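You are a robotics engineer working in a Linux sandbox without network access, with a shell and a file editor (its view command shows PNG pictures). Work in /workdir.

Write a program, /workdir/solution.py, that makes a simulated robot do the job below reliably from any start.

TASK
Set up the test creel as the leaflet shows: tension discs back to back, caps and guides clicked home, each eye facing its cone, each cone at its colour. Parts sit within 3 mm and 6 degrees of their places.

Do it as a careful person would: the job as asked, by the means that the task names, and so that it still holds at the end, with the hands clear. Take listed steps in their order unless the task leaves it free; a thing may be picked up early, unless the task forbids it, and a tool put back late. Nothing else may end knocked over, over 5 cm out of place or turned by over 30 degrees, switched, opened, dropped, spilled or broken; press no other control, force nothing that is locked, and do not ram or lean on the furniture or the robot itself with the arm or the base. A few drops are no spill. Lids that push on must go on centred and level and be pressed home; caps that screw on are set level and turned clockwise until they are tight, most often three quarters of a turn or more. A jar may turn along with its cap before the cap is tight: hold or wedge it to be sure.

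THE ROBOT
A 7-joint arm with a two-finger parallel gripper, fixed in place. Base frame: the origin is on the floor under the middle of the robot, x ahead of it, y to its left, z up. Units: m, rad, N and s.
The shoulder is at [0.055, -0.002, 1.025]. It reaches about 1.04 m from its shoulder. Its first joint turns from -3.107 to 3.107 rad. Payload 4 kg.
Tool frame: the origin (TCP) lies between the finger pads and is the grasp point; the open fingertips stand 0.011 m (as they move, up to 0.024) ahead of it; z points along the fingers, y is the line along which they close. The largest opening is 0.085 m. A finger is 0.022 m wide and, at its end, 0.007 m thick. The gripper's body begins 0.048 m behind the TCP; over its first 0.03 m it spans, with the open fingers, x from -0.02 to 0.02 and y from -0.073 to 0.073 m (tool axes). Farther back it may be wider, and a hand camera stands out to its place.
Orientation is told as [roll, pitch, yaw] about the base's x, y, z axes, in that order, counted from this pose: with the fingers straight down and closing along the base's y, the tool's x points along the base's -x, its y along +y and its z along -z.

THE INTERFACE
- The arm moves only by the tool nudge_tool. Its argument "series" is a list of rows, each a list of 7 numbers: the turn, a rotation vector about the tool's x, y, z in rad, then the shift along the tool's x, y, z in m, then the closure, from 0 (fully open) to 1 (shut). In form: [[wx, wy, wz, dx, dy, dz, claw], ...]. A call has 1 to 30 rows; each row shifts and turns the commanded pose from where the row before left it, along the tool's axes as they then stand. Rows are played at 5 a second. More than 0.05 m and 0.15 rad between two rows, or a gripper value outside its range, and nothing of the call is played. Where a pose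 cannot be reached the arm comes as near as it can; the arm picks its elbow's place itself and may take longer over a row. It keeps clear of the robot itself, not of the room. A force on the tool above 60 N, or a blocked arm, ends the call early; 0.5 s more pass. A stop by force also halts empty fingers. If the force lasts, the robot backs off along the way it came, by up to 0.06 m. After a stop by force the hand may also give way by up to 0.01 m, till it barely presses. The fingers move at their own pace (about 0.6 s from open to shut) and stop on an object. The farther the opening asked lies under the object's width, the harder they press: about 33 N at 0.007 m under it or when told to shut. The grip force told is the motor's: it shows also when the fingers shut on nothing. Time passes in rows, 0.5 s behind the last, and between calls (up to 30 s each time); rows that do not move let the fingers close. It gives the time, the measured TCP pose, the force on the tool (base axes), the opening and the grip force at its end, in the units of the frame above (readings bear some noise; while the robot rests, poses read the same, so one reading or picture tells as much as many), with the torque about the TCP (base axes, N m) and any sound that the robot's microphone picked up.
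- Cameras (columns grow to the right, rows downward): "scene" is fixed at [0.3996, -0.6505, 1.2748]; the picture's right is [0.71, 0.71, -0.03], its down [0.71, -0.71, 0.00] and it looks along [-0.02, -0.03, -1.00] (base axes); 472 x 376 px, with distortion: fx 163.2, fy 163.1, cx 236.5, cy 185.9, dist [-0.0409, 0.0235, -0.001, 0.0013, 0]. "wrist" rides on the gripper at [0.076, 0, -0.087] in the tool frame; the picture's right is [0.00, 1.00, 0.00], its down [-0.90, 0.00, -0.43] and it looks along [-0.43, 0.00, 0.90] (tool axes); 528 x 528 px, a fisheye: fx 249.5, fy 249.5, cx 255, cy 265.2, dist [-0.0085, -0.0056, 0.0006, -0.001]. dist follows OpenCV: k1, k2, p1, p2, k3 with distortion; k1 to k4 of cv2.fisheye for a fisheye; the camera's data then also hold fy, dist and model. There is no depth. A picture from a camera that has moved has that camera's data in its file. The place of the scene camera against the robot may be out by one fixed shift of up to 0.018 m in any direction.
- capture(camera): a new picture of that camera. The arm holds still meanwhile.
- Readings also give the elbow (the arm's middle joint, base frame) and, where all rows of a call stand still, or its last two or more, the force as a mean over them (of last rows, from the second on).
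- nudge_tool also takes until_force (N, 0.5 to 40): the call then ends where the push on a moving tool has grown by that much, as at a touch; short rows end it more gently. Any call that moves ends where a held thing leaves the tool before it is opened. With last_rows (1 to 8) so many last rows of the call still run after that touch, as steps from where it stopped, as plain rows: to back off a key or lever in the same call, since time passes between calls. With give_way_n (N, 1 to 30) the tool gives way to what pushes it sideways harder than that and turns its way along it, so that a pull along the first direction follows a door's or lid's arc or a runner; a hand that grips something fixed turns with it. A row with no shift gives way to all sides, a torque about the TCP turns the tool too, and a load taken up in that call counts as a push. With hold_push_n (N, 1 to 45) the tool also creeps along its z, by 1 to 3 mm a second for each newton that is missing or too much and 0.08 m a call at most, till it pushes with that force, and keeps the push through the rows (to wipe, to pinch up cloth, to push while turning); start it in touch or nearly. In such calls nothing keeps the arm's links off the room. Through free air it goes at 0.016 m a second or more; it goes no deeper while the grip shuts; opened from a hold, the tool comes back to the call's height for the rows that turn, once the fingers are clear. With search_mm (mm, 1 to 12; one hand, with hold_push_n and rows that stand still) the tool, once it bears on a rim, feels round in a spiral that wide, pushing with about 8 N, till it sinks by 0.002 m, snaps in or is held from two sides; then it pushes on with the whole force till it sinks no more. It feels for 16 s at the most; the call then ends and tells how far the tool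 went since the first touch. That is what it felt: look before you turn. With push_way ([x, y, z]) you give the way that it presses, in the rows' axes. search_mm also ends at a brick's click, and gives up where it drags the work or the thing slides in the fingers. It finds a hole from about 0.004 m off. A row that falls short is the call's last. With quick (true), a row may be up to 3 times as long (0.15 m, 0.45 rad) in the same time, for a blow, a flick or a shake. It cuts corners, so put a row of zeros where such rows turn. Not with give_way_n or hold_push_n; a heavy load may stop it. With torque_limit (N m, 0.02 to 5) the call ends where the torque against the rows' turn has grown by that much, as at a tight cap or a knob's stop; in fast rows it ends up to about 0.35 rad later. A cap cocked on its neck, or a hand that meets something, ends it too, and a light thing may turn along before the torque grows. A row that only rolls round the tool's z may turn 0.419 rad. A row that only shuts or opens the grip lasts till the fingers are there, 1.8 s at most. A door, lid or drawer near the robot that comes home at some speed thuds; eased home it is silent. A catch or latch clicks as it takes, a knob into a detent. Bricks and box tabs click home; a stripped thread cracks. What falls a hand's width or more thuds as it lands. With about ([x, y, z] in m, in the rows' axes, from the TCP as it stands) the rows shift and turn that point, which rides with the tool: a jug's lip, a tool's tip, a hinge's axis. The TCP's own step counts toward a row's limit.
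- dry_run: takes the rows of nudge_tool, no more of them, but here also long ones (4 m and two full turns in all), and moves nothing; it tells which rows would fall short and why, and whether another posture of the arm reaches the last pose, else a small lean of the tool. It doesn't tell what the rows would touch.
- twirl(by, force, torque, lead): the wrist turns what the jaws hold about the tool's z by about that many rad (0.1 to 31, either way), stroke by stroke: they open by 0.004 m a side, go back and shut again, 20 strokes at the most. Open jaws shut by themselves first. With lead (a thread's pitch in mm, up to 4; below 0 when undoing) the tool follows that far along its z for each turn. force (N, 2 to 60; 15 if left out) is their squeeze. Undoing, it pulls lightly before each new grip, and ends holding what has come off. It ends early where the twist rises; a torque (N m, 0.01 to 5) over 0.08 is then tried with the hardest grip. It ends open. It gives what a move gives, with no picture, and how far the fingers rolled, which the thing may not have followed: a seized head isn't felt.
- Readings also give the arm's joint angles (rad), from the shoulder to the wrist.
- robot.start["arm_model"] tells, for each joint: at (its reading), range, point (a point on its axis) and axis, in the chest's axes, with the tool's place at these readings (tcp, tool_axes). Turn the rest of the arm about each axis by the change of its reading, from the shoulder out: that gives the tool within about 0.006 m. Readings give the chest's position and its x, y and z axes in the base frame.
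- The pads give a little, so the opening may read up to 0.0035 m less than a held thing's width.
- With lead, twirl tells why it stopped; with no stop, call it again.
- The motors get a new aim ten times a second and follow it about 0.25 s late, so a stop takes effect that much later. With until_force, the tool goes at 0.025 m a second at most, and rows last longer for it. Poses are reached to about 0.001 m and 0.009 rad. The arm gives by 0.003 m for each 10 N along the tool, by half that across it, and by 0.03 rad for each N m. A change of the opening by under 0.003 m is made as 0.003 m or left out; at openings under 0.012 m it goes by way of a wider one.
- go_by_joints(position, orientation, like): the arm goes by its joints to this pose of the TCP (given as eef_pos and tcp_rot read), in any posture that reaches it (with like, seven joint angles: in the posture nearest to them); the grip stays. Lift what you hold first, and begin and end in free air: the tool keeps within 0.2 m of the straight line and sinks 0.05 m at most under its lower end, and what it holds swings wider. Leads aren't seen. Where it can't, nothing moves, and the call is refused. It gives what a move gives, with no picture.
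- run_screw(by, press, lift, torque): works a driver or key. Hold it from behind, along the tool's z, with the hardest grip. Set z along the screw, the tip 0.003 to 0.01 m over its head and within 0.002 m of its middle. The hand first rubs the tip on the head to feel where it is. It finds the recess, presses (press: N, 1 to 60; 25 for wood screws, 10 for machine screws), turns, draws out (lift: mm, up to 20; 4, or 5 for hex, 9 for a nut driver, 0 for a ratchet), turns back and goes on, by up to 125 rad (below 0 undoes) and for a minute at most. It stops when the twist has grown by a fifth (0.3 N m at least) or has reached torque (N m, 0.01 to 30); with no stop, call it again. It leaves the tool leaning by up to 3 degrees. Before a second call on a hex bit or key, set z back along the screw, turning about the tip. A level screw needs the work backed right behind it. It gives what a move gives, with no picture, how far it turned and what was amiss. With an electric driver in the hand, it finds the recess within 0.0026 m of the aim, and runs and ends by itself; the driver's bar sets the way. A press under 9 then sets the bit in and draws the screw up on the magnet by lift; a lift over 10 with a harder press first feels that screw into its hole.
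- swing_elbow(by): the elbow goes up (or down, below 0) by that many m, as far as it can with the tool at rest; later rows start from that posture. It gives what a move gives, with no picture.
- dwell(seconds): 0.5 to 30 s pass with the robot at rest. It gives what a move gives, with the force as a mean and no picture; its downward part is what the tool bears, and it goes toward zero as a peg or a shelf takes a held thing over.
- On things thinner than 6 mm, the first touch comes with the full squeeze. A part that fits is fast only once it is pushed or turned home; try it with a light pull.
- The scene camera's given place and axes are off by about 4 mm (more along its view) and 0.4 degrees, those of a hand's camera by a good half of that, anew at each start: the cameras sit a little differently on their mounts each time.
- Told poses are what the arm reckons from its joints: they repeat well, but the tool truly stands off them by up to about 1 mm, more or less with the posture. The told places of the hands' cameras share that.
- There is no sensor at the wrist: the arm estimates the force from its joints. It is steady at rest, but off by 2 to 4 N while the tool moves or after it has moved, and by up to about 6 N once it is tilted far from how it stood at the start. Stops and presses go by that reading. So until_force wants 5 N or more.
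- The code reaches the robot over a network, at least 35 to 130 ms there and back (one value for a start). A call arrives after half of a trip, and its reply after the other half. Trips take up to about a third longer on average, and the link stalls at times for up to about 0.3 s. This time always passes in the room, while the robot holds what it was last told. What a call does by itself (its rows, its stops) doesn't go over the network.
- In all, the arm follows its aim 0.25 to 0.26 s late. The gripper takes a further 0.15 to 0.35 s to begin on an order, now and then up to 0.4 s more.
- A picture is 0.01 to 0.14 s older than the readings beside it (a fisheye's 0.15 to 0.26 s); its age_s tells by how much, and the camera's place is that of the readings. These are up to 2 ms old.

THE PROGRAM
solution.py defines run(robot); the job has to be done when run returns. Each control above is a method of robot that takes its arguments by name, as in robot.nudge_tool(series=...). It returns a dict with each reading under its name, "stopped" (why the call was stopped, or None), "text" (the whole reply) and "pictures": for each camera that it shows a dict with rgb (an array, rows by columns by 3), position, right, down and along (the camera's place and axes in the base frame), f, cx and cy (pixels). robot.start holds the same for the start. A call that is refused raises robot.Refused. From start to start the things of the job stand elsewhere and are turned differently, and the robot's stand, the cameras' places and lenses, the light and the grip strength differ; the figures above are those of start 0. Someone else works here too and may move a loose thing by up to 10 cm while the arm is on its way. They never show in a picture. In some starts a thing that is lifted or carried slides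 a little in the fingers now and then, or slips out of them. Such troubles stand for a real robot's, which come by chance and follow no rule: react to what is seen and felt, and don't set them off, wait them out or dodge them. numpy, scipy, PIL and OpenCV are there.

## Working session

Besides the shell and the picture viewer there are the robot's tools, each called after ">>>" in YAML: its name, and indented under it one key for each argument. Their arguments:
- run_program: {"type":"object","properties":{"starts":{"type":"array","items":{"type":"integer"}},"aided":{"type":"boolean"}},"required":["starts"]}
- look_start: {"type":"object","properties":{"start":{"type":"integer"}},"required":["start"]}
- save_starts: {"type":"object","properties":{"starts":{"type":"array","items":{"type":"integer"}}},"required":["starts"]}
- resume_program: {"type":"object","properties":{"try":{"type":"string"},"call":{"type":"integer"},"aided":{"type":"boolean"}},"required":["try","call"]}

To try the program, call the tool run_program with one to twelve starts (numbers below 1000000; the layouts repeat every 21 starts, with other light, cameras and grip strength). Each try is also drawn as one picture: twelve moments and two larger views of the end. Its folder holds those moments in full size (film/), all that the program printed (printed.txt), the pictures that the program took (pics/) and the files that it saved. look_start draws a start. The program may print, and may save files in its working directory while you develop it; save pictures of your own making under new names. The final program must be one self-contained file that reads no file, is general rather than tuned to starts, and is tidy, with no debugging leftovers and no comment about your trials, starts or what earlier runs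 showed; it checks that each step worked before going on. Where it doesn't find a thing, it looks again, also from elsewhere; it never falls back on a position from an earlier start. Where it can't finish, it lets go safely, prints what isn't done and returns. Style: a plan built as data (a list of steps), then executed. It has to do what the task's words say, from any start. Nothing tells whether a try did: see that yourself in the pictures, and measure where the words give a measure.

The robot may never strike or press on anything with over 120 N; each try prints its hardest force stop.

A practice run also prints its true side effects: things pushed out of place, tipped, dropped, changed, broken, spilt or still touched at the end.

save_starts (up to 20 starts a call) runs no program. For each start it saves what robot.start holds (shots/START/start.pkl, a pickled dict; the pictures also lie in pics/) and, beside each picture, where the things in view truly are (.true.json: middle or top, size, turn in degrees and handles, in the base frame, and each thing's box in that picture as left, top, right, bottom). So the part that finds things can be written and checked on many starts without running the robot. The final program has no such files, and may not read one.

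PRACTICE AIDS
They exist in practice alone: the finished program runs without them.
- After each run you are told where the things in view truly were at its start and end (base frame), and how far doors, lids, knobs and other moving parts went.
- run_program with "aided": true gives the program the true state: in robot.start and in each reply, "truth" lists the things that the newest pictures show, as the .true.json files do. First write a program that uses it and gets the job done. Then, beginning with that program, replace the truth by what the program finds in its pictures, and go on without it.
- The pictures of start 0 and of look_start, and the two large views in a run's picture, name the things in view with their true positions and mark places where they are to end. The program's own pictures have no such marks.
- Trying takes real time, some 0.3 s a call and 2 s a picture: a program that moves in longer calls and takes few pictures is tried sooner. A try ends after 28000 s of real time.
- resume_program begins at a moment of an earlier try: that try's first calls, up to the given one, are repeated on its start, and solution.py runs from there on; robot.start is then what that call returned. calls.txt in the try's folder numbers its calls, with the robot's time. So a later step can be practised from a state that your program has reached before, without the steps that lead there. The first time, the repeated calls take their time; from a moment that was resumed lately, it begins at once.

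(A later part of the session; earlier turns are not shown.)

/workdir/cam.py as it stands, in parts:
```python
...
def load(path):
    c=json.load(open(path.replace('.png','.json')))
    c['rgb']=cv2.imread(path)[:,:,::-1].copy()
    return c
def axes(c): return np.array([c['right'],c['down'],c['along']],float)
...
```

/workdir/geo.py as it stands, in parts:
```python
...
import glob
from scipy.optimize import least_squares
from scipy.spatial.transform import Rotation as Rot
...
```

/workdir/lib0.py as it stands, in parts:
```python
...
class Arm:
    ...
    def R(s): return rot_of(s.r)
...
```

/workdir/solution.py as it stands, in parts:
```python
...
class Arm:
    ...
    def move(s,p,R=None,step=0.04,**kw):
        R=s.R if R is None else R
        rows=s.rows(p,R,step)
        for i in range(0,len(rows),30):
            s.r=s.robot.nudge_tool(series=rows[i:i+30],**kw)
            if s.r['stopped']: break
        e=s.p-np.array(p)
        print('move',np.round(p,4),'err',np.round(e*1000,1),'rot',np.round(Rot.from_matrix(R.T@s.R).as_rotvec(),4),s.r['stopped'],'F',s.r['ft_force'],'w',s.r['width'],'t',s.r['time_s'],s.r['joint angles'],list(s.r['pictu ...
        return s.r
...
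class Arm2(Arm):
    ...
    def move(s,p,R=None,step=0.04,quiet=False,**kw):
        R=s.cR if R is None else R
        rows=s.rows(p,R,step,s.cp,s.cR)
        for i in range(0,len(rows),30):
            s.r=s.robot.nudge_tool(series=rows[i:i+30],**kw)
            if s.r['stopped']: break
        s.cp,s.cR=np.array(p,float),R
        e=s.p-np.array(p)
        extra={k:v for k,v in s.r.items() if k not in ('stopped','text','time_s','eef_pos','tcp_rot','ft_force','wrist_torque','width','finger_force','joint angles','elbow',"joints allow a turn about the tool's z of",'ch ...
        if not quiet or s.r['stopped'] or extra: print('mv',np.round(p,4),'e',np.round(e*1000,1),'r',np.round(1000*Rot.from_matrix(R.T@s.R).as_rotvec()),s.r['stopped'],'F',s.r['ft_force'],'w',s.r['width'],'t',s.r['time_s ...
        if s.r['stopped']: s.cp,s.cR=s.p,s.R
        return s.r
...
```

View /workdir/v/a.png

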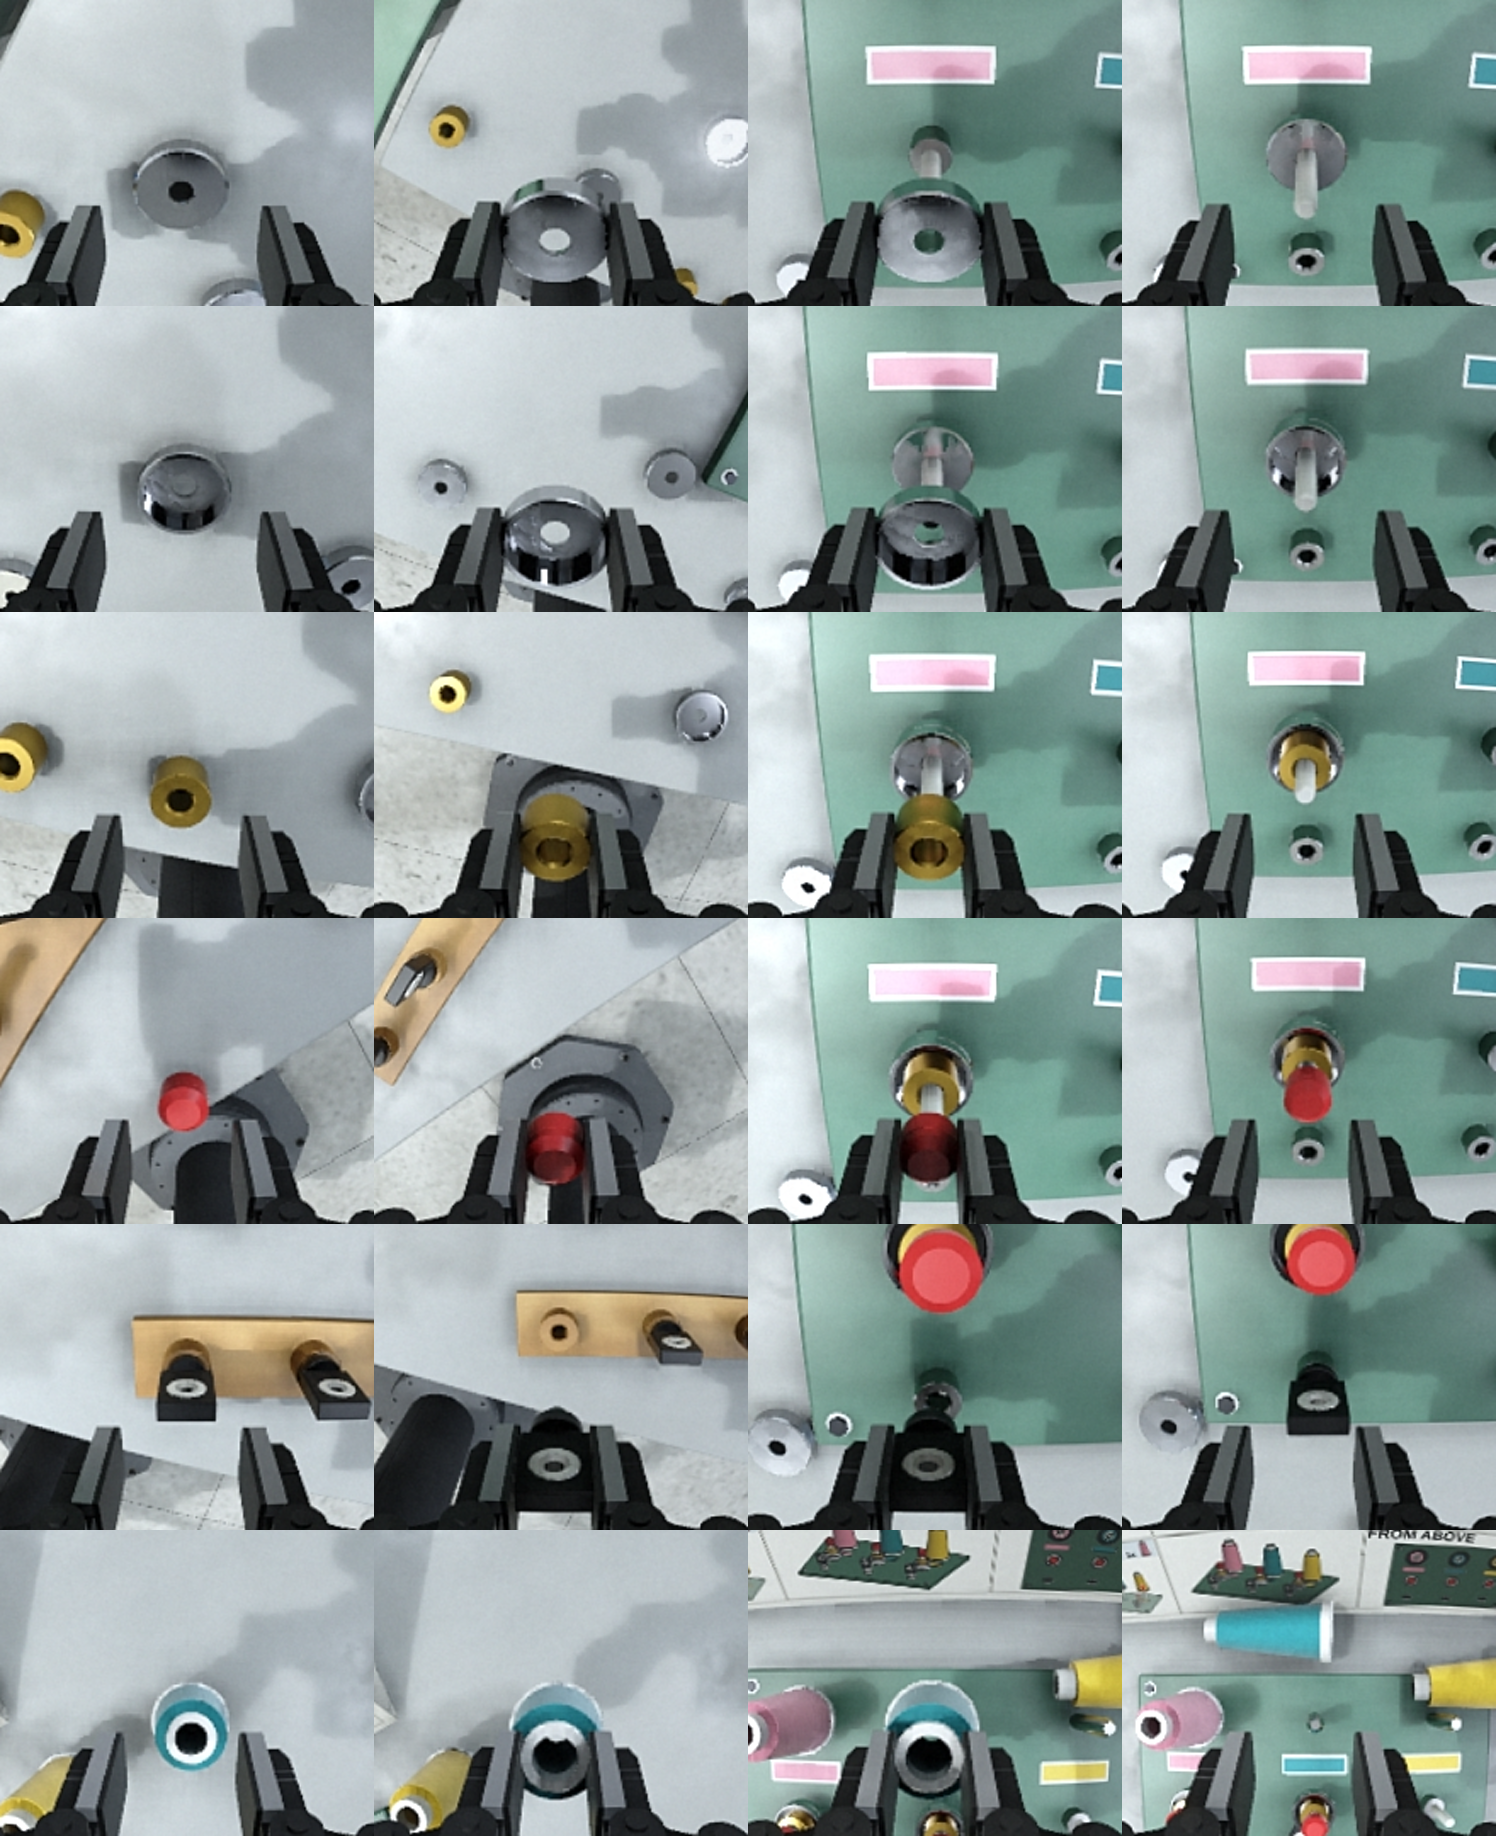

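```bash
cd /workdir; df -h . | tail -1; mkdir -p src
cat > src/a_head.py <<'E'
"""Sets up the test creel: discs, weights, caps, eye guides and cones, in the leaflet's order.

The hand camera does the measuring. It is calibrated on the creel itself; every part is found by fitting its outline
to the pictures, on the bench, again in the fingers, and a last time on its seat.
"""
from dataclasses import dataclass, field, replace

import cv2
import numpy as np
from scipy import ndimage
from scipy.optimize import least_squares
from scipy.spatial.transform import Rotation

UP = np.array([0.0, 0.0, 1.0])
USUAL_BENCH_HEIGHT = 0.74       # only seeds the search; the height is then measured on the creel

# The creel, from the middle of its top: x along the rows, y toward the guide sockets, z up.
BOARD_HALF = np.array([0.155, 0.100])
BOARD_THICKNESS = 0.014
LEFT, MIDDLE, RIGHT = COLUMNS = (0.1, 0.0, -0.1)
SOCKET_ROW, POST_ROW, LABEL_ROW, PEG_ROW = 0.070, 0.012, -0.024, -0.062
SOCKET_TOP, SHOULDER_TOP, POST_TOP, PEG_TOP = 0.014, 0.016, 0.058, 0.065
BOSS_RADIUS = 0.0088
LABEL_HALF = np.array([0.0273, 0.0083])
CONE_COLOURS = ("yellow", "teal", "pink")

# Hue (middle and half range, in degrees) and least saturation, after white balance.
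COLOURS = {"green": (152, 22, 0.12), "red": (358, 11, 0.48), "brass": (46, 11, 0.40), "wood": (33, 8, 0.30),
           "yellow": (51, 10, 0.35), "teal": (187, 13, 0.35), "pink": (338, 15, 0.14)}


class Trouble(Exception):
    """A step did not work out as planned."""


E
cat > src/b_geom.py <<'E'
# ---------------------------------------------------------------------------------------------------- geometry

def turn(vector):
    return Rotation.from_rotvec(vector).as_matrix()


def spin(angle):
    return turn(angle * UP)


def unit(vectors):
    return vectors / (np.linalg.norm(vectors, axis=-1, keepdims=True) + 1e-12)


def wrap(angle, period=2 * np.pi):
    return (angle + period / 2) % period - period / 2


def across(a, b):
    """Horizontal distance."""
    return np.linalg.norm(np.asarray(a)[..., :2] - np.asarray(b)[..., :2], axis=-1)


@dataclass(frozen=True, eq=False)
class Pose:
    p: np.ndarray
    R: np.ndarray = field(default_factory=lambda: np.eye(3))

    def __call__(self, points):
        return np.asarray(points) @ self.R.T + self.p

    def __matmul__(self, other):
        return Pose(self(other.p), self.R @ other.R)

    def inverse(self):
        return Pose(-self.p @ self.R, self.R.T)

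    def local(self, points):
        return (np.asarray(points) - self.p) @ self.R

    def shifted(self, by):
        return Pose(self.p + by, self.R)

    @property
    def yaw(self):
        return np.arctan2(self.R[1, 0], self.R[0, 0])


def circle(centre, radius, count, first=(1, 0, 0), second=(0, 1, 0)):
    """Edge samples of a circle: rows of point and tangent."""
    angle = np.linspace(0, 2 * np.pi, count, endpoint=False)[:, None]
    cos, sin = np.cos(angle), np.sin(angle)
    return np.hstack([centre + radius * (cos * first + sin * second), cos * second - sin * first])


def line(start, end, spacing):
    """Edge samples of a straight line: rows of point and tangent."""
    start, way = np.asarray(start, float), np.subtract(end, start)
    count = max(1, round(np.linalg.norm(way) / spacing))
    share = (np.arange(count)[:, None] + 0.5) / count
    return np.hstack([start + share * way, np.tile(unit(way), (count, 1))])


def rectangle(centre, half, spacing):
    corners = [np.add(centre, [sx * half[0], sy * half[1], 0]) for sx, sy in ((1, 1), (-1, 1), (-1, -1), (1, -1))]
    return np.vstack([line(corners[i - 1], corners[i], spacing) for i in range(4)])


class Grid:
    """A level raster in a frame: columns grow with its x, rows with its y."""

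    def __init__(self, frame, half, cell):
        self.frame, self.half, self.cell = frame, np.asarray(half, float), cell
        x, y = np.meshgrid(*(np.arange(-h, h, cell) for h in self.half))
        self.points = frame(np.dstack([x, y, 0 * x])).astype(np.float32)

    def pixel(self, points):
        return (self.frame.local(points)[..., :2] + self.half) / self.cell


# ---------------------------------------------------------------------------------------------------- the hand

FULL_OPENING = 0.085
FINGER_HALF_WIDTH = 0.011
WRIST_LENGTH = 0.31             # from the TCP back to the wrist's centre
WRIST_REACH = 0.715             # from the shoulder, with the elbow still a little bent
CAMERA_IN_TOOL = np.array([0.076, 0.0, -0.087])


def tip_ahead(opening):
    """How far the fingertips stand ahead of the TCP; they swing on links."""
    link = 0.05715
    return 0.0243 - link + np.sqrt(link ** 2 - (opening / 2 - 0.0056) ** 2)


def hand_boxes(opening):
    """The hand as boxes (low corner, high corner) in the tool frame; the two fingers come first."""
    tip, inner = tip_ahead(opening), opening / 2
    sided = [((-FINGER_HALF_WIDTH, inner, tip - 0.038), (FINGER_HALF_WIDTH, inner + 0.008, tip)),
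             ((-0.008, inner + 0.007, tip - 0.040), (0.008, inner + 0.015, tip - 0.004)),
             ((-0.019, inner, tip - 0.062), (0.019, inner + 0.034, tip - 0.038)),
             ((-0.020, inner / 2, -0.085), (0.020, 0.066 + opening / 12, tip - 0.056))]
    boxes = []
    for (x0, y0, z0), (x1, y1, z1) in sided:
        boxes += [((x0, y0, z0), (x1, y1, z1)), ((x0, -y1, z0), (x1, -y0, z1))]
    boxes += [((-0.020, -0.040, -0.085), (0.020, 0.040, -0.048)),       # palm
              ((-0.060, -0.045, -0.360), (0.042, 0.045, -0.082)),       # body and wrist
              ((0.040, -0.018, -0.125), (0.103, 0.018, -0.080)),        # camera
              ((0.040, -0.050, -0.190), (0.092, 0.050, -0.125))]        # sensor head
    return np.array(boxes)


@dataclass(frozen=True, eq=False)
class Hold:
    """A pose of the tool: the camera points to `yaw`, and `tilt` leans the fingertips that way."""
    p: np.ndarray
    yaw: float
    tilt: float = 0.0

    @property
    def pose(self):
        return Pose(self.p, spin(self.yaw) @ turn([0, -self.tilt, 0]) @ np.diag([1.0, -1.0, -1.0]))

    def shifted(self, by):
        return replace(self, p=self.p + by)

    def at_height(self, z):
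        return self.shifted((z - self.p[2]) * UP)

    def with_camera_at(self, point):
        return self.shifted(point - self.pose(CAMERA_IN_TOOL))

    def toward(self, other, share):
        return Hold(self.p + share * (other.p - self.p), self.yaw + share * (other.yaw - self.yaw),
                    self.tilt + share * (other.tilt - self.tilt))


E
cat > src/c_view.py <<'E'
# ---------------------------------------------------------------------------------------------------- pictures

def white_balance(rgb):
    """Channel gains that make the picture's many grey surfaces neutral."""
    pixels = rgb[::3, ::3].reshape(-1, 3).astype(np.float32)
    pixels = pixels[(pixels.min(1) > 70) & (pixels.max(1) < 245)]
    gains = np.ones(3, np.float32)
    for limit in (0.22, 0.12, 0.07):
        balanced = pixels * gains
        grey = pixels[np.ptp(balanced, axis=1) < limit * balanced.max(1)]
        if len(grey) > 100:
            gains = 1 / np.median(grey / grey.mean(1, keepdims=True), axis=0)
    return gains


def sample(image, pixels):
    """The image's values at fractional pixel places."""
    flat = np.asarray(pixels, np.float32).reshape(len(pixels), -1, 2)
    values = cv2.remap(image, flat, None, cv2.INTER_CUBIC, borderMode=cv2.BORDER_REPLICATE)
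    return values.reshape(pixels.shape[:-1] + image.shape[2:])


def colour_mask(hsv, colour):
    hue, saturation, value = np.moveaxis(hsv, -1, 0)
    if colour == "black":
        return (value < 75) & (saturation * value < 22)
    if colour == "grey":
        return (value > 60) & (saturation < 0.14)
    middle, spread, least = COLOURS[colour]
    return (np.abs(wrap(hue - middle, 360)) < spread) & (saturation > least) & (value > 25)


class View:
    """A picture with its camera. One of the hand camera also knows the tool's pose and the fingers' opening."""

    def __init__(self, picture, gains, tool=None, opening=None, mount=np.zeros(6)):
        self.picture, self.tool, self.opening = picture, tool, opening
        self.rgb = np.asarray(picture["rgb"], np.float32) * gains
        self.hsv = cv2.cvtColor(cv2.GaussianBlur(self.rgb, (0, 0), 0.7), cv2.COLOR_RGB2HSV)
        self.focal = np.array([picture["f"], picture.get("fy", picture["f"])])
        self.centre = np.array([picture["cx"], picture["cy"]])
        self.dist = np.asarray(picture.get("dist", np.zeros(5)), float)
        self.fisheye = picture.get("model") == "fisheye"
        self.remount(mount)

    def remount(self, mount):
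        """Corrects the camera's told place by a shift and a turn in its own axes."""
        told = np.array([self.picture[name] for name in ("right", "down", "along")], float)
        self.position = self.picture["position"] + mount[:3] @ told
        self.axes = turn(mount[3:]) @ told

    def _stretch(self, angle):
        return np.polyval([*self.dist[3::-1], 1], angle ** 2)

    def project(self, points):
        x, y, z = np.moveaxis((points - self.position) @ self.axes.T, -1, 0)
        if self.fisheye:
            radius = np.hypot(x, y) + 1e-12
            angle = np.arctan2(radius, z)
            scale = angle * self._stretch(angle) / radius
            u, v = x * scale, y * scale
        else:
            k1, k2, p1, p2, k3 = self.dist
            x, y = x / np.maximum(z, 1e-3), y / np.maximum(z, 1e-3)
            r2 = x * x + y * y
            scale = 1 + r2 * (k1 + r2 * (k2 + r2 * k3))
            u = x * scale + 2 * p1 * x * y + p2 * (r2 + 2 * x * x)
            v = y * scale + 2 * p2 * x * y + p1 * (r2 + 2 * y * y)
        return np.stack([u, v], -1) * self.focal + self.centre

    def on_level(self, pixels, z):
        """Where the hand camera's rays through these pixels meet the level z."""
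        flat = (pixels - self.centre) / self.focal
        angle = radius = np.linalg.norm(flat, axis=-1, keepdims=True)
        for _ in range(4):
            angle = radius / self._stretch(angle)
        ray = np.concatenate([unit(flat) * np.sin(angle), np.cos(angle)], -1) @ self.axes
        return self.position + ray * (z - self.position[2]) / np.minimum(ray[..., 2:], -1e-3)

    def sees(self, points, margin=0.001):
        """Which points lie in the picture and are not hidden by the hand."""
        pixels = self.project(points)
        seen = unit(points - self.position) @ self.axes[2] > (0.52 if self.fisheye else 0.42)
        seen &= ((pixels > 3) & (pixels < np.array(self.rgb.shape[1::-1]) - 4)).all(-1)
        if self.tool is not None:
            eye = self.tool.local(self.position)
            pace = 1 / (self.tool.local(points[seen]) - eye + 1e-12).T
            free = np.ones(pace.shape[1], bool)
            for low, high in hand_boxes(self.opening)[:-2]:
                a, b = (low - margin - eye)[:, None] * pace, (high + margin - eye)[:, None] * pace
                free &= np.maximum(np.minimum(a, b).max(0), 0) > np.minimum(np.maximum(a, b).min(0), 1)
            seen[seen] = free
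        return seen

    def plan(self, grid):
        """The picture as laid on a level grid, and where it is valid."""
        return sample(self.rgb, self.project(grid.points).clip(-9, 999)), self.sees(grid.points, 0.004)

    def trace(self, edges):
        """Edge samples as pixels with their unit normals."""
        pixels = self.project(edges[:, :3])
        along = unit(self.project(edges[:, :3] + 1e-4 * edges[:, 3:]) - pixels)
        return pixels, along[:, ::-1] * [1, -1]

    def nearest_edges(self, pixels, normals, reach, signed=False):
        """For each pixel, the offset along its normal to the clearest edge within reach, and that edge's contrast.

        With `signed`, only edges count that turn whiter along the normal.
        """
        step, gap = 0.25, 6
        offsets = np.arange(-reach - 1, reach + 1 + step / 2, step)
        profile = sample(self.rgb, pixels[:, None] + offsets[:, None] * normals[:, None])
        if signed:
            white = profile.min(2)
            contrast = (white[:, gap:] - white[:, :-gap]) / 150
        else:
            profile = np.log(np.maximum(profile, 0) + 40)
            contrast = np.sqrt(((profile[:, gap:] - profile[:, :-gap]) ** 2).mean(2))
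        before, here, after = contrast[:, :-2], contrast[:, 1:-1], contrast[:, 2:]
        offsets = offsets[gap // 2 + 1:-gap // 2 - 1]
        peaks = np.where((here >= before) & (here > after), here, 0)
        pick = np.arange(len(pixels)), (peaks * np.exp(-0.5 * (offsets / (0.7 * reach)) ** 2)).argmax(1)
        bend = np.minimum(before[pick] - 2 * here[pick] + after[pick], -1e-9)
        return offsets[pick[1]] + step * np.clip(0.5 * (before[pick] - after[pick]) / bend, -1, 1), peaks[pick]


LEAST_CONTRAST = 0.05
EDGE_NOISE = 0.6                # px


def placed(edges, pose):
    return np.hstack([pose(edges[:, :3]), edges[:, 3:] @ pose.R.T])


def fit_edges(views, outline, arrange, spread, reaches, start=None, signed=False):
    """Finds the values that lay an outline on the edges in the pictures.

    `arrange(values)` gives the outline's pose, `outline(view, pose)` its edge samples in that view. The values are
    expected within `spread` of zero. Returns them with the share of samples that met an edge.
    """
    spread = np.asarray(spread, float)
    scaled = np.zeros(len(spread)) if start is None else start / spread
    support = 0.0
    for reach in reaches:
        pose, matches, total = arrange(scaled * spread), [], 0
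        for view in views:
            edges = outline(view, pose)
            edges = edges[view.sees(pose(edges[:, :3]))]
            if len(edges):
                pixels, normals = view.trace(placed(edges, pose))
                offsets, contrast = view.nearest_edges(pixels, normals, reach, signed)
                clear = contrast > LEAST_CONTRAST
                matches.append((view, edges[clear, :3], (pixels + offsets[:, None] * normals)[clear], normals[clear]))
                total += len(edges)
        if sum(len(match[1]) for match in matches) < 12:
            return scaled * spread, 0.0

        def misses(trial):
            moved = arrange(trial * spread)
            return np.concatenate([((view.project(moved(points)) - found) * normals).sum(1)
                                   for view, points, found, normals in matches])

        def residuals(trial):
            miss, soft = misses(trial), max(reach / 3, 0.5)
            return np.r_[np.sign(miss) * soft * np.sqrt(np.log1p((miss / soft) ** 2)) / EDGE_NOISE, trial]

        scaled = least_squares(residuals, scaled, method="lm", ftol=1e-4, max_nfev=12 * (len(spread) + 1)).x
        support = np.sum(np.abs(misses(scaled)) < 0.8) / total
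    return scaled * spread, support


E
cat > src/d_creel.py <<'E'
# ---------------------------------------------------------------------------------------------------- the creel

def board_candidates(view, z):
    """Poses of green patches of the board's size, the likeliest first."""
    grid = Grid(Pose(z * UP), (1.1, 1.1), 0.005)
    rgb, valid = view.plan(grid)
    green = (colour_mask(cv2.cvtColor(rgb.clip(0), cv2.COLOR_RGB2HSV), "green") & valid).astype(np.float32)
    around = Grid(Pose(0 * UP), (0.2201, 0.2201), grid.cell).points
    angles, scores = np.radians(np.arange(0, 180, 3)), []
    for angle in angles:
        outside = (np.abs(around @ spin(angle))[..., :2] - BOARD_HALF).max(2)
        board, band = outside < 0, (outside >= 0) & (outside < 0.025)
        scores.append(cv2.filter2D(green, -1, board / board.sum() - band / band.sum()))
    best, best_angle = np.max(scores, 0), angles[np.argmax(scores, 0)]
    peaks = np.argwhere((best == ndimage.maximum_filter(best, 41)) & (best > 0.25))
    peaks = sorted(map(tuple, peaks), key=lambda peak: -best[peak])
    return [Pose(grid.points[peak].astype(float), spin(best_angle[peak])) for peak in peaks]


def board_marks(sockets=COLUMNS):
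    """Edges of the creel that are white on their inner side: the labels' borders and the tops of empty sockets."""
    labels = [rectangle([x, LABEL_ROW, 0], LABEL_HALF, 0.004) for x in COLUMNS]
    return np.vstack(labels + [circle([x, SOCKET_ROW, SOCKET_TOP], BOSS_RADIUS, 20) for x in sockets])


def nudged(pose, values):
    """The pose shifted by three values and turned about the vertical by a fourth."""
    return Pose(pose.p + values[:3], spin(values[3]) @ pose.R)


def recognise_board(view, guess):
    """The creel's pose in one picture from above, or None if the green patch does not bear its marks."""
    rim, marks = rectangle(np.zeros(3), BOARD_HALF - 0.0005, 0.008), board_marks()
    values, _ = fit_edges([view], lambda *_: rim, lambda v: nudged(guess, v), (0.02, 0.02, 0.02, 0.1), (12, 8, 4, 2))
    fits = []
    for half_turn in (0, np.pi):
        rough = nudged(guess, values + [0, 0, 0, half_turn])
        fine, support = fit_edges([view], lambda *_: marks, lambda v: nudged(rough, v), (0.003, 0.003, 0.005, 0.02),
                                  (3, 2, 1.5), signed=True)
        fits.append((support, nudged(rough, fine)))
    support, board = max(fits, key=lambda fit: fit[0])
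    return board if support > 0.55 else None


def calibrate(views, guess):
    """Fits the creel's pose and the hand camera's mounting error together. Returns both, and the fit's support."""
    marks = board_marks()

    def arrange(values):
        for view in views:
            view.remount(values[4:])
        return nudged(guess, values)

    spread = (0.01, 0.01, 0.01, 0.03) + (0.003,) * 3 + (0.008,) * 3
    values = np.zeros(10)
    for count in range(2, len(views) + 1):
        values, _ = fit_edges(views[:count], lambda *_: marks, arrange, spread, (9, 5, 2.5), values, signed=True)
    values, support = fit_edges(views, lambda *_: marks, arrange, spread, (2, 1.5), values, signed=True)
    return arrange(values), values[4:], support


def label_columns(views, board):
    """The column of each colour, read from the labels."""
    def share(colour, x):
        spots = board(line([x - 0.02, LABEL_ROW, 0], [x + 0.02, LABEL_ROW, 0], 0.002)[:, :3])
        found = 0
        for view in views:
            u, v = view.project(spots[view.sees(spots)]).round().astype(int).T
            found += colour_mask(view.hsv[v, u], colour).sum()
        return found

    _, order = linear_sum_assignment([[-share(colour, x) for x in COLUMNS] for colour in CONE_COLOURS])
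    return {colour: COLUMNS[index] for colour, index in zip(CONE_COLOURS, order)}


E
sed -i 's/from scipy.optimize import least_squares/from scipy.optimize import least_squares, linear_sum_assignment/' src/a_head.py
cat > t1.py <<'E'
import pickle,time,glob
for f in 'a_head b_geom c_view d_creel'.split(): exec(open(f'src/{f}.py').read())
import cam
np.set_printoptions(suppress=True,precision=4)
for s in range(21):
    d=pickle.load(open(f'shots/{s}/start.pkl','rb')); out=[]
    for c in ('scene','wrist'):
        p=d['pictures'][c]; g=white_balance(p['rgb']); v=View(p,g); t=time.time()
        cs=board_candidates(v,.754)
        out.append(f"{c} {g.round(2)} "+' '.join(f"({b.p[0]:.3f},{b.p[1]:.3f},{np.degrees(b.yaw):.0f})" for b in cs))
    print(s,*out,round(time.time()-t,1))
fs=sorted(glob.glob('runs/006_start0/pics/*_wrist.png'))[1:-1]
ps=[cam.load(f) for f in fs]
print([white_balance(p['rgb']).round(3).tolist() for p in ps[:6]])
vs=[View(p,white_balance(ps[0]['rgb'])) for p in ps]
b=recognise_board(vs[0],board_candidates(vs[0],.754)[0]); print(b.p,b.yaw)
for sel in ([0,5,4,3,6,7,13,14],[0,13,14,3,7],[0,13,4,6]):
    for v in vs: v.remount(np.zeros(6))
    t=time.time(); B,m,su=calibrate([vs[i] for i in sel],b); print(B.p,B.yaw,m,su,time.time()-t)
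print(label_columns(vs[:1],B))
E
python3 t1.py
```

```text
/dev/vda        252G  1.5G   80G   2% /
0 scene [0.99 0.99 1.01] (0.470,-0.485,45) (0.675,-0.030,162) (0.935,-0.365,129) wrist [1.03 0.99 0.98] (0.470,-0.475,45) (0.845,-0.085,21) (1.090,0.230,30) (1.090,0.235,30) 0.9
1 scene [1.02 0.99 0.98] (0.675,0.155,45) (0.430,-0.445,45) (0.880,-0.125,135) wrist [1.02 0.99 0.99] (0.435,-0.440,45) (0.630,0.150,33) 1.0
2 scene [0.99 1.   1.01] (0.400,-0.395,45) (0.645,0.195,45) (1.060,0.610,45) (1.060,-0.285,135) wrist [1. 1. 1.] (0.410,-0.405,45) (0.415,-0.400,45) (0.805,0.035,45) (0.750,0.340,30) (0.990,-0.225,135) (0.945,-0.105,45) 0.8
3 scene [0.96 0.98 1.06] (0.520,-0.305,45) (1.070,-0.105,150) (0.830,0.340,156) wrist [0.95 0.99 1.06] (0.515,-0.295,45) (0.735,0.300,36) (1.090,0.090,177) 0.9
4 scene [0.97 0.99 1.04] (0.495,-0.370,45) (1.070,-0.160,135) wrist [0.98 0.97 1.05] (0.510,-0.365,45) (0.515,-0.360,45) (0.845,0.135,45) 0.9
5 scene [0.98 1.   1.02] (0.515,-0.390,45) (0.755,0.190,45) (0.885,0.255,141) (1.040,-0.175,132) (1.060,0.040,42) wrist [0.99 1.   1.01] (0.505,-0.370,45) (0.720,0.205,42) (1.080,0.600,18) 1.0
6 scene [0.96 0.98 1.08] (0.555,-0.335,45) (0.800,0.185,138) wrist [0.96 0.97 1.08] (0.545,-0.340,45) (1.090,-0.100,165) (0.790,0.260,42) (0.785,0.265,42) (1.055,0.565,33) 1.1
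7 scene [0.97 0.99 1.05] (0.565,0.085,90) (0.860,0.630,3) (0.880,0.800,6) (0.370,0.785,6) (0.320,0.660,90) (0.710,0.685,87) wrist [1.01 0.98 1.02] (0.565,0.095,90) (0.565,0.100,90) (0.660,0.680,93) (0.360,0.655,78) 0.9
8 scene [0.96 0.97 1.08] (0.490,-0.405,45) (1.060,-0.185,135) (0.720,0.205,54) (0.905,0.040,48) (1.045,0.245,48) wrist [0.95 0.97 1.09] (0.475,-0.400,45) (0.480,-0.395,45) (0.485,-0.390,45) (0.895,-0.050,135) (0.695,0.210,51) (1.050,0.540,42) 0.9
9 scene [1.01 0.99 1.01] (0.375,-0.435,45) (1.090,-0.295,0) (1.095,-0.295,0) (0.940,-0.285,168) (1.010,0.080,18) wrist [0.98 0.99 1.04] (0.370,-0.440,45) (0.910,-0.220,138) (0.615,0.150,48) (0.935,0.500,51) 0.9
10 scene [0.95 1.   1.06] (0.405,-0.425,45) (1.060,-0.295,138) (1.060,0.575,45) (0.760,0.205,138) wrist [0.95 0.99 1.07] (0.410,-0.395,45) (0.415,-0.390,45) (0.420,-0.385,45) (0.425,-0.380,45) (0.430,-0.375,45) (0.435,-0.370,45) (0.440,-0.365,45) (0.445,-0.360,45) (0.450,-0.355,45) (0.915,-0.135,144) (0.755,0.355,30) (0.655,0.120,135) (0.795,0.055,45) (0.930,0.150,30) 0.9
11 scene [0.97 0.98 1.05] (0.445,-0.370,45) (0.445,-0.365,45) (0.725,0.170,45) (0.830,-0.065,111) wrist [0.95 0.98 1.08] (0.440,-0.375,45) 0.9
12 scene [1.01 0.99 1.01] (1.060,0.540,45) (0.420,-0.450,45) (0.420,-0.445,45) (0.425,-0.445,45) (0.425,-0.440,45) (0.430,-0.440,45) (0.675,0.155,45) (1.060,-0.295,135) (0.805,0.215,141) wrist [0.98 0.99 1.04] (0.430,-0.445,45) (0.930,0.200,177) 1.0
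13 scene [0.98 1.   1.03] (0.380,-0.425,45) (0.380,-0.420,45) (0.385,-0.420,45) (0.385,-0.415,45) (0.390,-0.415,45) (0.390,-0.410,45) (0.395,-0.410,45) (0.395,-0.405,45) (0.400,-0.405,45) (0.610,0.115,75) wrist [0.99 0.98 1.03] (0.405,-0.405,45) (0.635,0.160,48) (0.635,0.165,48) 0.9
14 scene [1.01 1.   0.99] (0.445,-0.465,48) (1.060,-0.290,135) (0.690,0.165,45) (0.895,-0.050,42) (0.970,0.375,135) wrist [0.98 0.99 1.03] (0.435,-0.445,45) 0.9
15 scene [1.01 0.99 1.  ] (0.440,-0.435,45) (1.055,-0.260,138) wrist [1.   0.98 1.02] (0.435,-0.445,45) (0.820,-0.085,12) (1.090,0.270,27) 1.1
16 scene [1.01 1.   1.  ] (0.365,-0.435,45) (0.585,0.135,45) (0.590,0.140,45) (0.595,0.145,45) (0.600,0.150,45) (0.605,0.155,45) (0.610,0.160,45) (0.790,-0.095,132) wrist [1.01 1.   0.99] (0.370,-0.440,45) (0.605,0.135,45) (0.850,-0.100,39) (0.910,0.505,27) 0.9
17 scene [1.04 0.98 0.98] (0.505,-0.435,45) (0.740,0.145,45) (1.060,-0.225,135) (1.060,0.470,45) (0.905,0.240,135) wrist [1.03 0.98 0.99] (0.510,-0.445,45) (0.920,-0.105,15) (0.715,0.140,39) (1.090,0.145,24) 0.9
18 scene [0.94 0.96 1.11] (0.480,-0.405,45) (1.055,-0.215,135) (1.065,0.515,48) (0.735,0.185,45) wrist [0.98 0.97 1.06] (0.470,-0.410,45) 0.9
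19 scene [0.94 0.98 1.09] (0.500,-0.385,45) (1.055,-0.190,141) wrist [0.93 0.99 1.09] (0.510,-0.365,45) (1.055,-0.140,135) (0.805,0.225,18) (1.040,0.350,36) 0.9
20 scene [0.99 0.98 1.03] (0.435,-0.505,45) (0.675,0.080,45) (1.015,-0.270,0) (0.915,-0.140,48) wrist [0.99 0.98 1.03] (0.440,-0.515,45) (0.890,-0.140,39) (0.640,0.085,33) 0.9
[[1.034999966621399, 0.9909999966621399, 0.9760000109672546], [1.0369999408721924, 0.9900000095367432, 0.9750000238418579], [1.0369999408721924, 0.9900000095367432, 0.9750000238418579], [1.0379999876022339, 0.9900000095367432, 0.9739999771118164], [1.0379999876022339, 0.9900000095367432, 0.9750000238418579], [1.0369999408721924, 0.9900000095367432, 0.9750000238418579]]
[ 0.4818 -0.478   0.7556] 0.7861821438776173
[ 0.4783 -0.4773  0.7543] 0.7872571162506463 [ 0.0018 -0.0001  0.0008  0.0079 -0.0012  0.0013] 0.9345238095238095 0.35012078285217285
[ 0.4783 -0.4773  0.7543] 0.7879882355583986 [ 0.0018  0.0001  0.0009  0.0071 -0.0014  0.0016] 0.9285714285714286 0.18485736846923828
[ 0.4782 -0.4773  0.7542] 0.7858460954034461 [ 0.0019 -0.0001  0.0008  0.008  -0.0005  0.0001] 0.8973214285714286 0.13174891471862793
{'yellow': -0.1, 'teal': 0.0, 'pink': 0.1}
```

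```bash
cd /workdir; python3 - <<'E'
s=open('src/d_creel.py').read()
a=s.index('def board_candidates'); b=s.index('def board_marks')
s=s[:a]+'''def board_candidates(views, z):
    """Poses of green patches of the board's size, the likeliest first."""
    grid = Grid(Pose(z * UP), (1.1, 1.1), 0.005)
    green = np.zeros(grid.points.shape[:2], np.float32)
    for view in views:
        rgb, valid = view.plan(grid)
        green += colour_mask(cv2.cvtColor(rgb.clip(0), cv2.COLOR_RGB2HSV), "green") & valid
    green = cv2.GaussianBlur(np.sqrt(green / len(views)), (0, 0), 1)
    around = Grid(Pose(0 * UP), (0.2201, 0.2201), grid.cell).points
    angles, scores = np.radians(np.arange(0, 180, 3)), []
    for angle in angles:
        outside = (np.abs(around @ spin(angle))[..., :2] - BOARD_HALF).max(2)
        board, band = outside < 0, (outside > 0.01) & (outside < 0.04)
        scores.append(cv2.filter2D(green, -1, board / board.sum() - 2.5 * band / band.sum()))
    best, best_angle = np.max(scores, 0), angles[np.argmax(scores, 0)]
    best[across(grid.points, 0 * UP) > 0.9] = 0
    found = []
    while best.max() > 0.2:
        peak = np.unravel_index(best.argmax(), best.shape)
        found.append(Pose(grid.points[peak].astype(float), spin(best_angle[peak])))
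        best[across(grid.points, found[-1].p) < 0.2] = 0
    return found


'''+s[b:]
open('src/d_creel.py','w').write(s)
E
cat > src/g_arm.py <<'E'
# ---------------------------------------------------------------------------------------------------- the arm

class Arm:
    """Moves the tool between holds and keeps the latest readings."""

    def __init__(self, robot):
        self.robot = robot
        self.reply = robot.start
        self.sounds = []
        self.claw = 0.0
        self.mount = np.zeros(6)
        self.gains = white_balance(robot.start["pictures"]["wrist"]["rgb"])
        self.shoulder = np.add(robot.start["chest position"], robot.start["arm_model"]["point"][1])
        self.aim = self.pose                # the commanded pose, from which the next row counts
        self.hold = Hold(self.aim.p, self.aim.yaw)

    @property
    def pose(self):
        rotation = Rotation.from_euler("xyz", self.reply["tcp_rot"]).as_matrix() @ np.diag([-1.0, 1.0, -1.0])
        return Pose(np.array(self.reply["eef_pos"]), rotation)

    @property
    def opening(self):
        return self.reply["width"]

    @property
    def force(self):
        return np.array(self.reply["ft_force"])

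    def heading(self, point):
        return np.arctan2(point[1] - self.shoulder[1], point[0] - self.shoulder[0])

    def twist(self, hold):
        """How far the last joint is from its middle, where the camera points away from the robot."""
        return wrap(hold.yaw - self.heading(hold.p))

    def reaches(self, hold):
        stretch = np.linalg.norm(hold.pose([0, 0, -WRIST_LENGTH]) - self.shoulder)
        return 0.27 < stretch < WRIST_REACH and abs(self.twist(hold)) < 2.6

    def _take(self, reply):
        self.reply = reply
        if reply.get("heard"):
            self.sounds.append(str(reply["heard"]))
        return reply["stopped"]

    def unfold(self, hold):
        """Goes to a hold in free air by the joints, into the posture with the elbow up."""
        like = [-self.heading(hold.p), 0.6, 0.0, 1.2, 0.0, 1.3, self.twist(hold)]
        angles = Rotation.from_matrix(hold.pose.R @ np.diag([-1.0, 1.0, -1.0])).as_euler("xyz")
        try:
            stopped = self._take(self.robot.go_by_joints(position=hold.p.tolist(), orientation=angles.tolist(),
                                                         like=[float(angle) for angle in like]))
        except self.robot.Refused:
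            return self.move(hold)
        self.aim = self.pose if stopped else hold.pose
        self.hold = Hold(self.aim.p, self.aim.yaw) if stopped else hold
        return stopped

    def _path(self, holds, pace):
        """Holds one row apart, easing in and out of each leg; the last joint keeps off its limits."""
        path = [self.hold]
        for goal in holds:
            here = path[-1]
            swing = wrap(self.heading(goal.p) - self.heading(here.p)) + self.twist(goal) - self.twist(here)
            goal = replace(goal, yaw=here.yaw + swing)
            rows = max(np.linalg.norm(goal.p - here.p) / pace, np.hypot(swing, goal.tilt - here.tilt) / 0.14)
            if rows > 1e-3:
                ramp = [0.3, 0.7] if pace > 0.01 and rows > 0.5 else []
                steps = np.cumsum(ramp + [1] * int(np.ceil(rows - 2 * sum(ramp))) + ramp[::-1])
                path += [here.toward(goal, share) for share in steps / steps[-1]]
        return path[1:] or path

    def move(self, *holds, pace=0.04, rest=0, **options):
        """Moves through the holds, `pace` metres a row, and stays `rest` rows. Returns why it stopped, or None."""
        path = self._path(holds, pace)
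        path += path[-1:] * rest
        for first in range(0, len(path), 30):
            leg, rows, before = path[first:first + 30], [], self.hold
            for hold in leg:
                step = self.aim.inverse() @ hold.pose
                rows.append(np.r_[Rotation.from_matrix(step.R).as_rotvec(), step.p, self.claw].round(7).tolist())
                self.hold, self.aim = hold, hold.pose
            stopped = self._take(self.robot.nudge_tool(series=rows, **options))
            if stopped:
                self._settle_on([before] + leg)
                return stopped
        if not options:
            self._trim(0.5)
        return None

    def _settle_on(self, leg):
        """After a stop, the commanded pose is where the tool got to."""
        pose = self.pose
        shares = np.linspace(0, 1, 6)
        nearest = min((a.toward(b, share) for a, b in zip(leg, leg[1:]) for share in shares),
                      key=lambda hold: np.linalg.norm(hold.p - pose.p) + 0.2 * np.linalg.norm(hold.pose.R - pose.R))
        self.hold, self.aim = replace(nearest, p=pose.p), pose

    def _trim(self, share):
        """Books a share of the tool's miss in free air, so that the next move makes up for it."""
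        shift = self.pose.p - self.aim.p
        twist = Rotation.from_matrix(self.pose.R @ self.aim.R.T).as_rotvec()
        if np.linalg.norm(shift) < 0.008 and np.linalg.norm(twist) < 0.04:
            self.aim = Pose(self.aim.p + share * shift, turn(0.5 * share * twist) @ self.aim.R)

    def set_opening(self, opening):
        """The fingers go to this opening with the next move."""
        self.claw = float(np.clip(1 - opening / FULL_OPENING, 0, 1))

    def grip(self, opening):
        self.set_opening(opening)
        self._take(self.robot.nudge_tool(series=[[0.0] * 6 + [self.claw]]))

    def look(self):
        picture = self.robot.capture(camera="wrist")["pictures"]["wrist"]
        return View(picture, self.gains, self.pose, self.opening, self.mount)


E
cat > dev_rec.py <<'E'

import pickle as _pk, time as _tm
class _Rec:
    def __init__(s,robot):
        s._r=robot; s.start=robot.start; s.Refused=robot.Refused; s.log=[('start',{},s._strip(robot.start))]
    def _strip(s,r):
        r=dict(r); r['pictures']={k:{a:b for a,b in v.items() if a!='rgb'} for k,v in r.get('pictures',{}).items()}; return r
    def __getattr__(s,n):
        def f(**kw):
            try: r=getattr(s._r,n)(**kw)
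            except s.Refused as e:
                s.log.append((n,kw,{'refused':str(e)})); print('REFUSED',n,e); raise
            s.log.append((n,kw,s._strip(r))); return r
        return f
_run=run
def run(robot):
    rec=_Rec(robot); t=_tm.time()
    try: _run(rec)
    finally:
        _pk.dump(rec.log,open('log.pkl','wb')); print('real',round(_tm.time()-t),'cpu',round(_tm.process_time()))
E
cat src/a_head.py src/b_geom.py src/c_view.py src/d_creel.py src/g_arm.py > solution.py; cat >> solution.py <<'E'
def run(robot):
    arm=Arm(robot)
    sp=robot.start['pictures']
    views=[View(sp['scene'],white_balance(sp['scene']['rgb'])),View(sp['wrist'],arm.gains,arm.pose,arm.opening)]
    z=USUAL_BENCH_HEIGHT+BOARD_THICKNESS
    g=board_candidates(views,z)[0]
    h=arm.heading(g.p)
    arm.unfold(Hold(g.p,h).with_camera_at(g.p+0.33*UP-0.03*spin(h)[:,0])); arm.move(rest=1)
    vs=[arm.look()]
    b=recognise_board(vs[0],board_candidates(vs,z)[0])
    for y,tw,t in ((0.06,0,0.5),(0.02,-2,0),(0.02,2,0)):
        arm.move(Hold(b([0,y,0.13]),h+tw,t),rest=2); vs.append(arm.look())
    B,arm.mount,su=calibrate(vs,b)
    print(B.p.round(4),np.degrees(B.yaw).round(2),(arm.mount*1e3).round(1),round(su,2),label_columns(vs,B))
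    r=min(across(B.p,arm.shoulder)-0.02,0.58)
    for i,a in enumerate(np.linspace(.7,-.7,15)):
        c=arm.shoulder+spin(h+a)[:,0]*(r+.018*(-1)**i); c[2]=B.p[2]+0.29
        arm.move(Hold(c,h+a+np.pi/2).with_camera_at(c),rest=2); arm.look()
E
cat dev_rec.py >> solution.py
```

```text
(no output)
```

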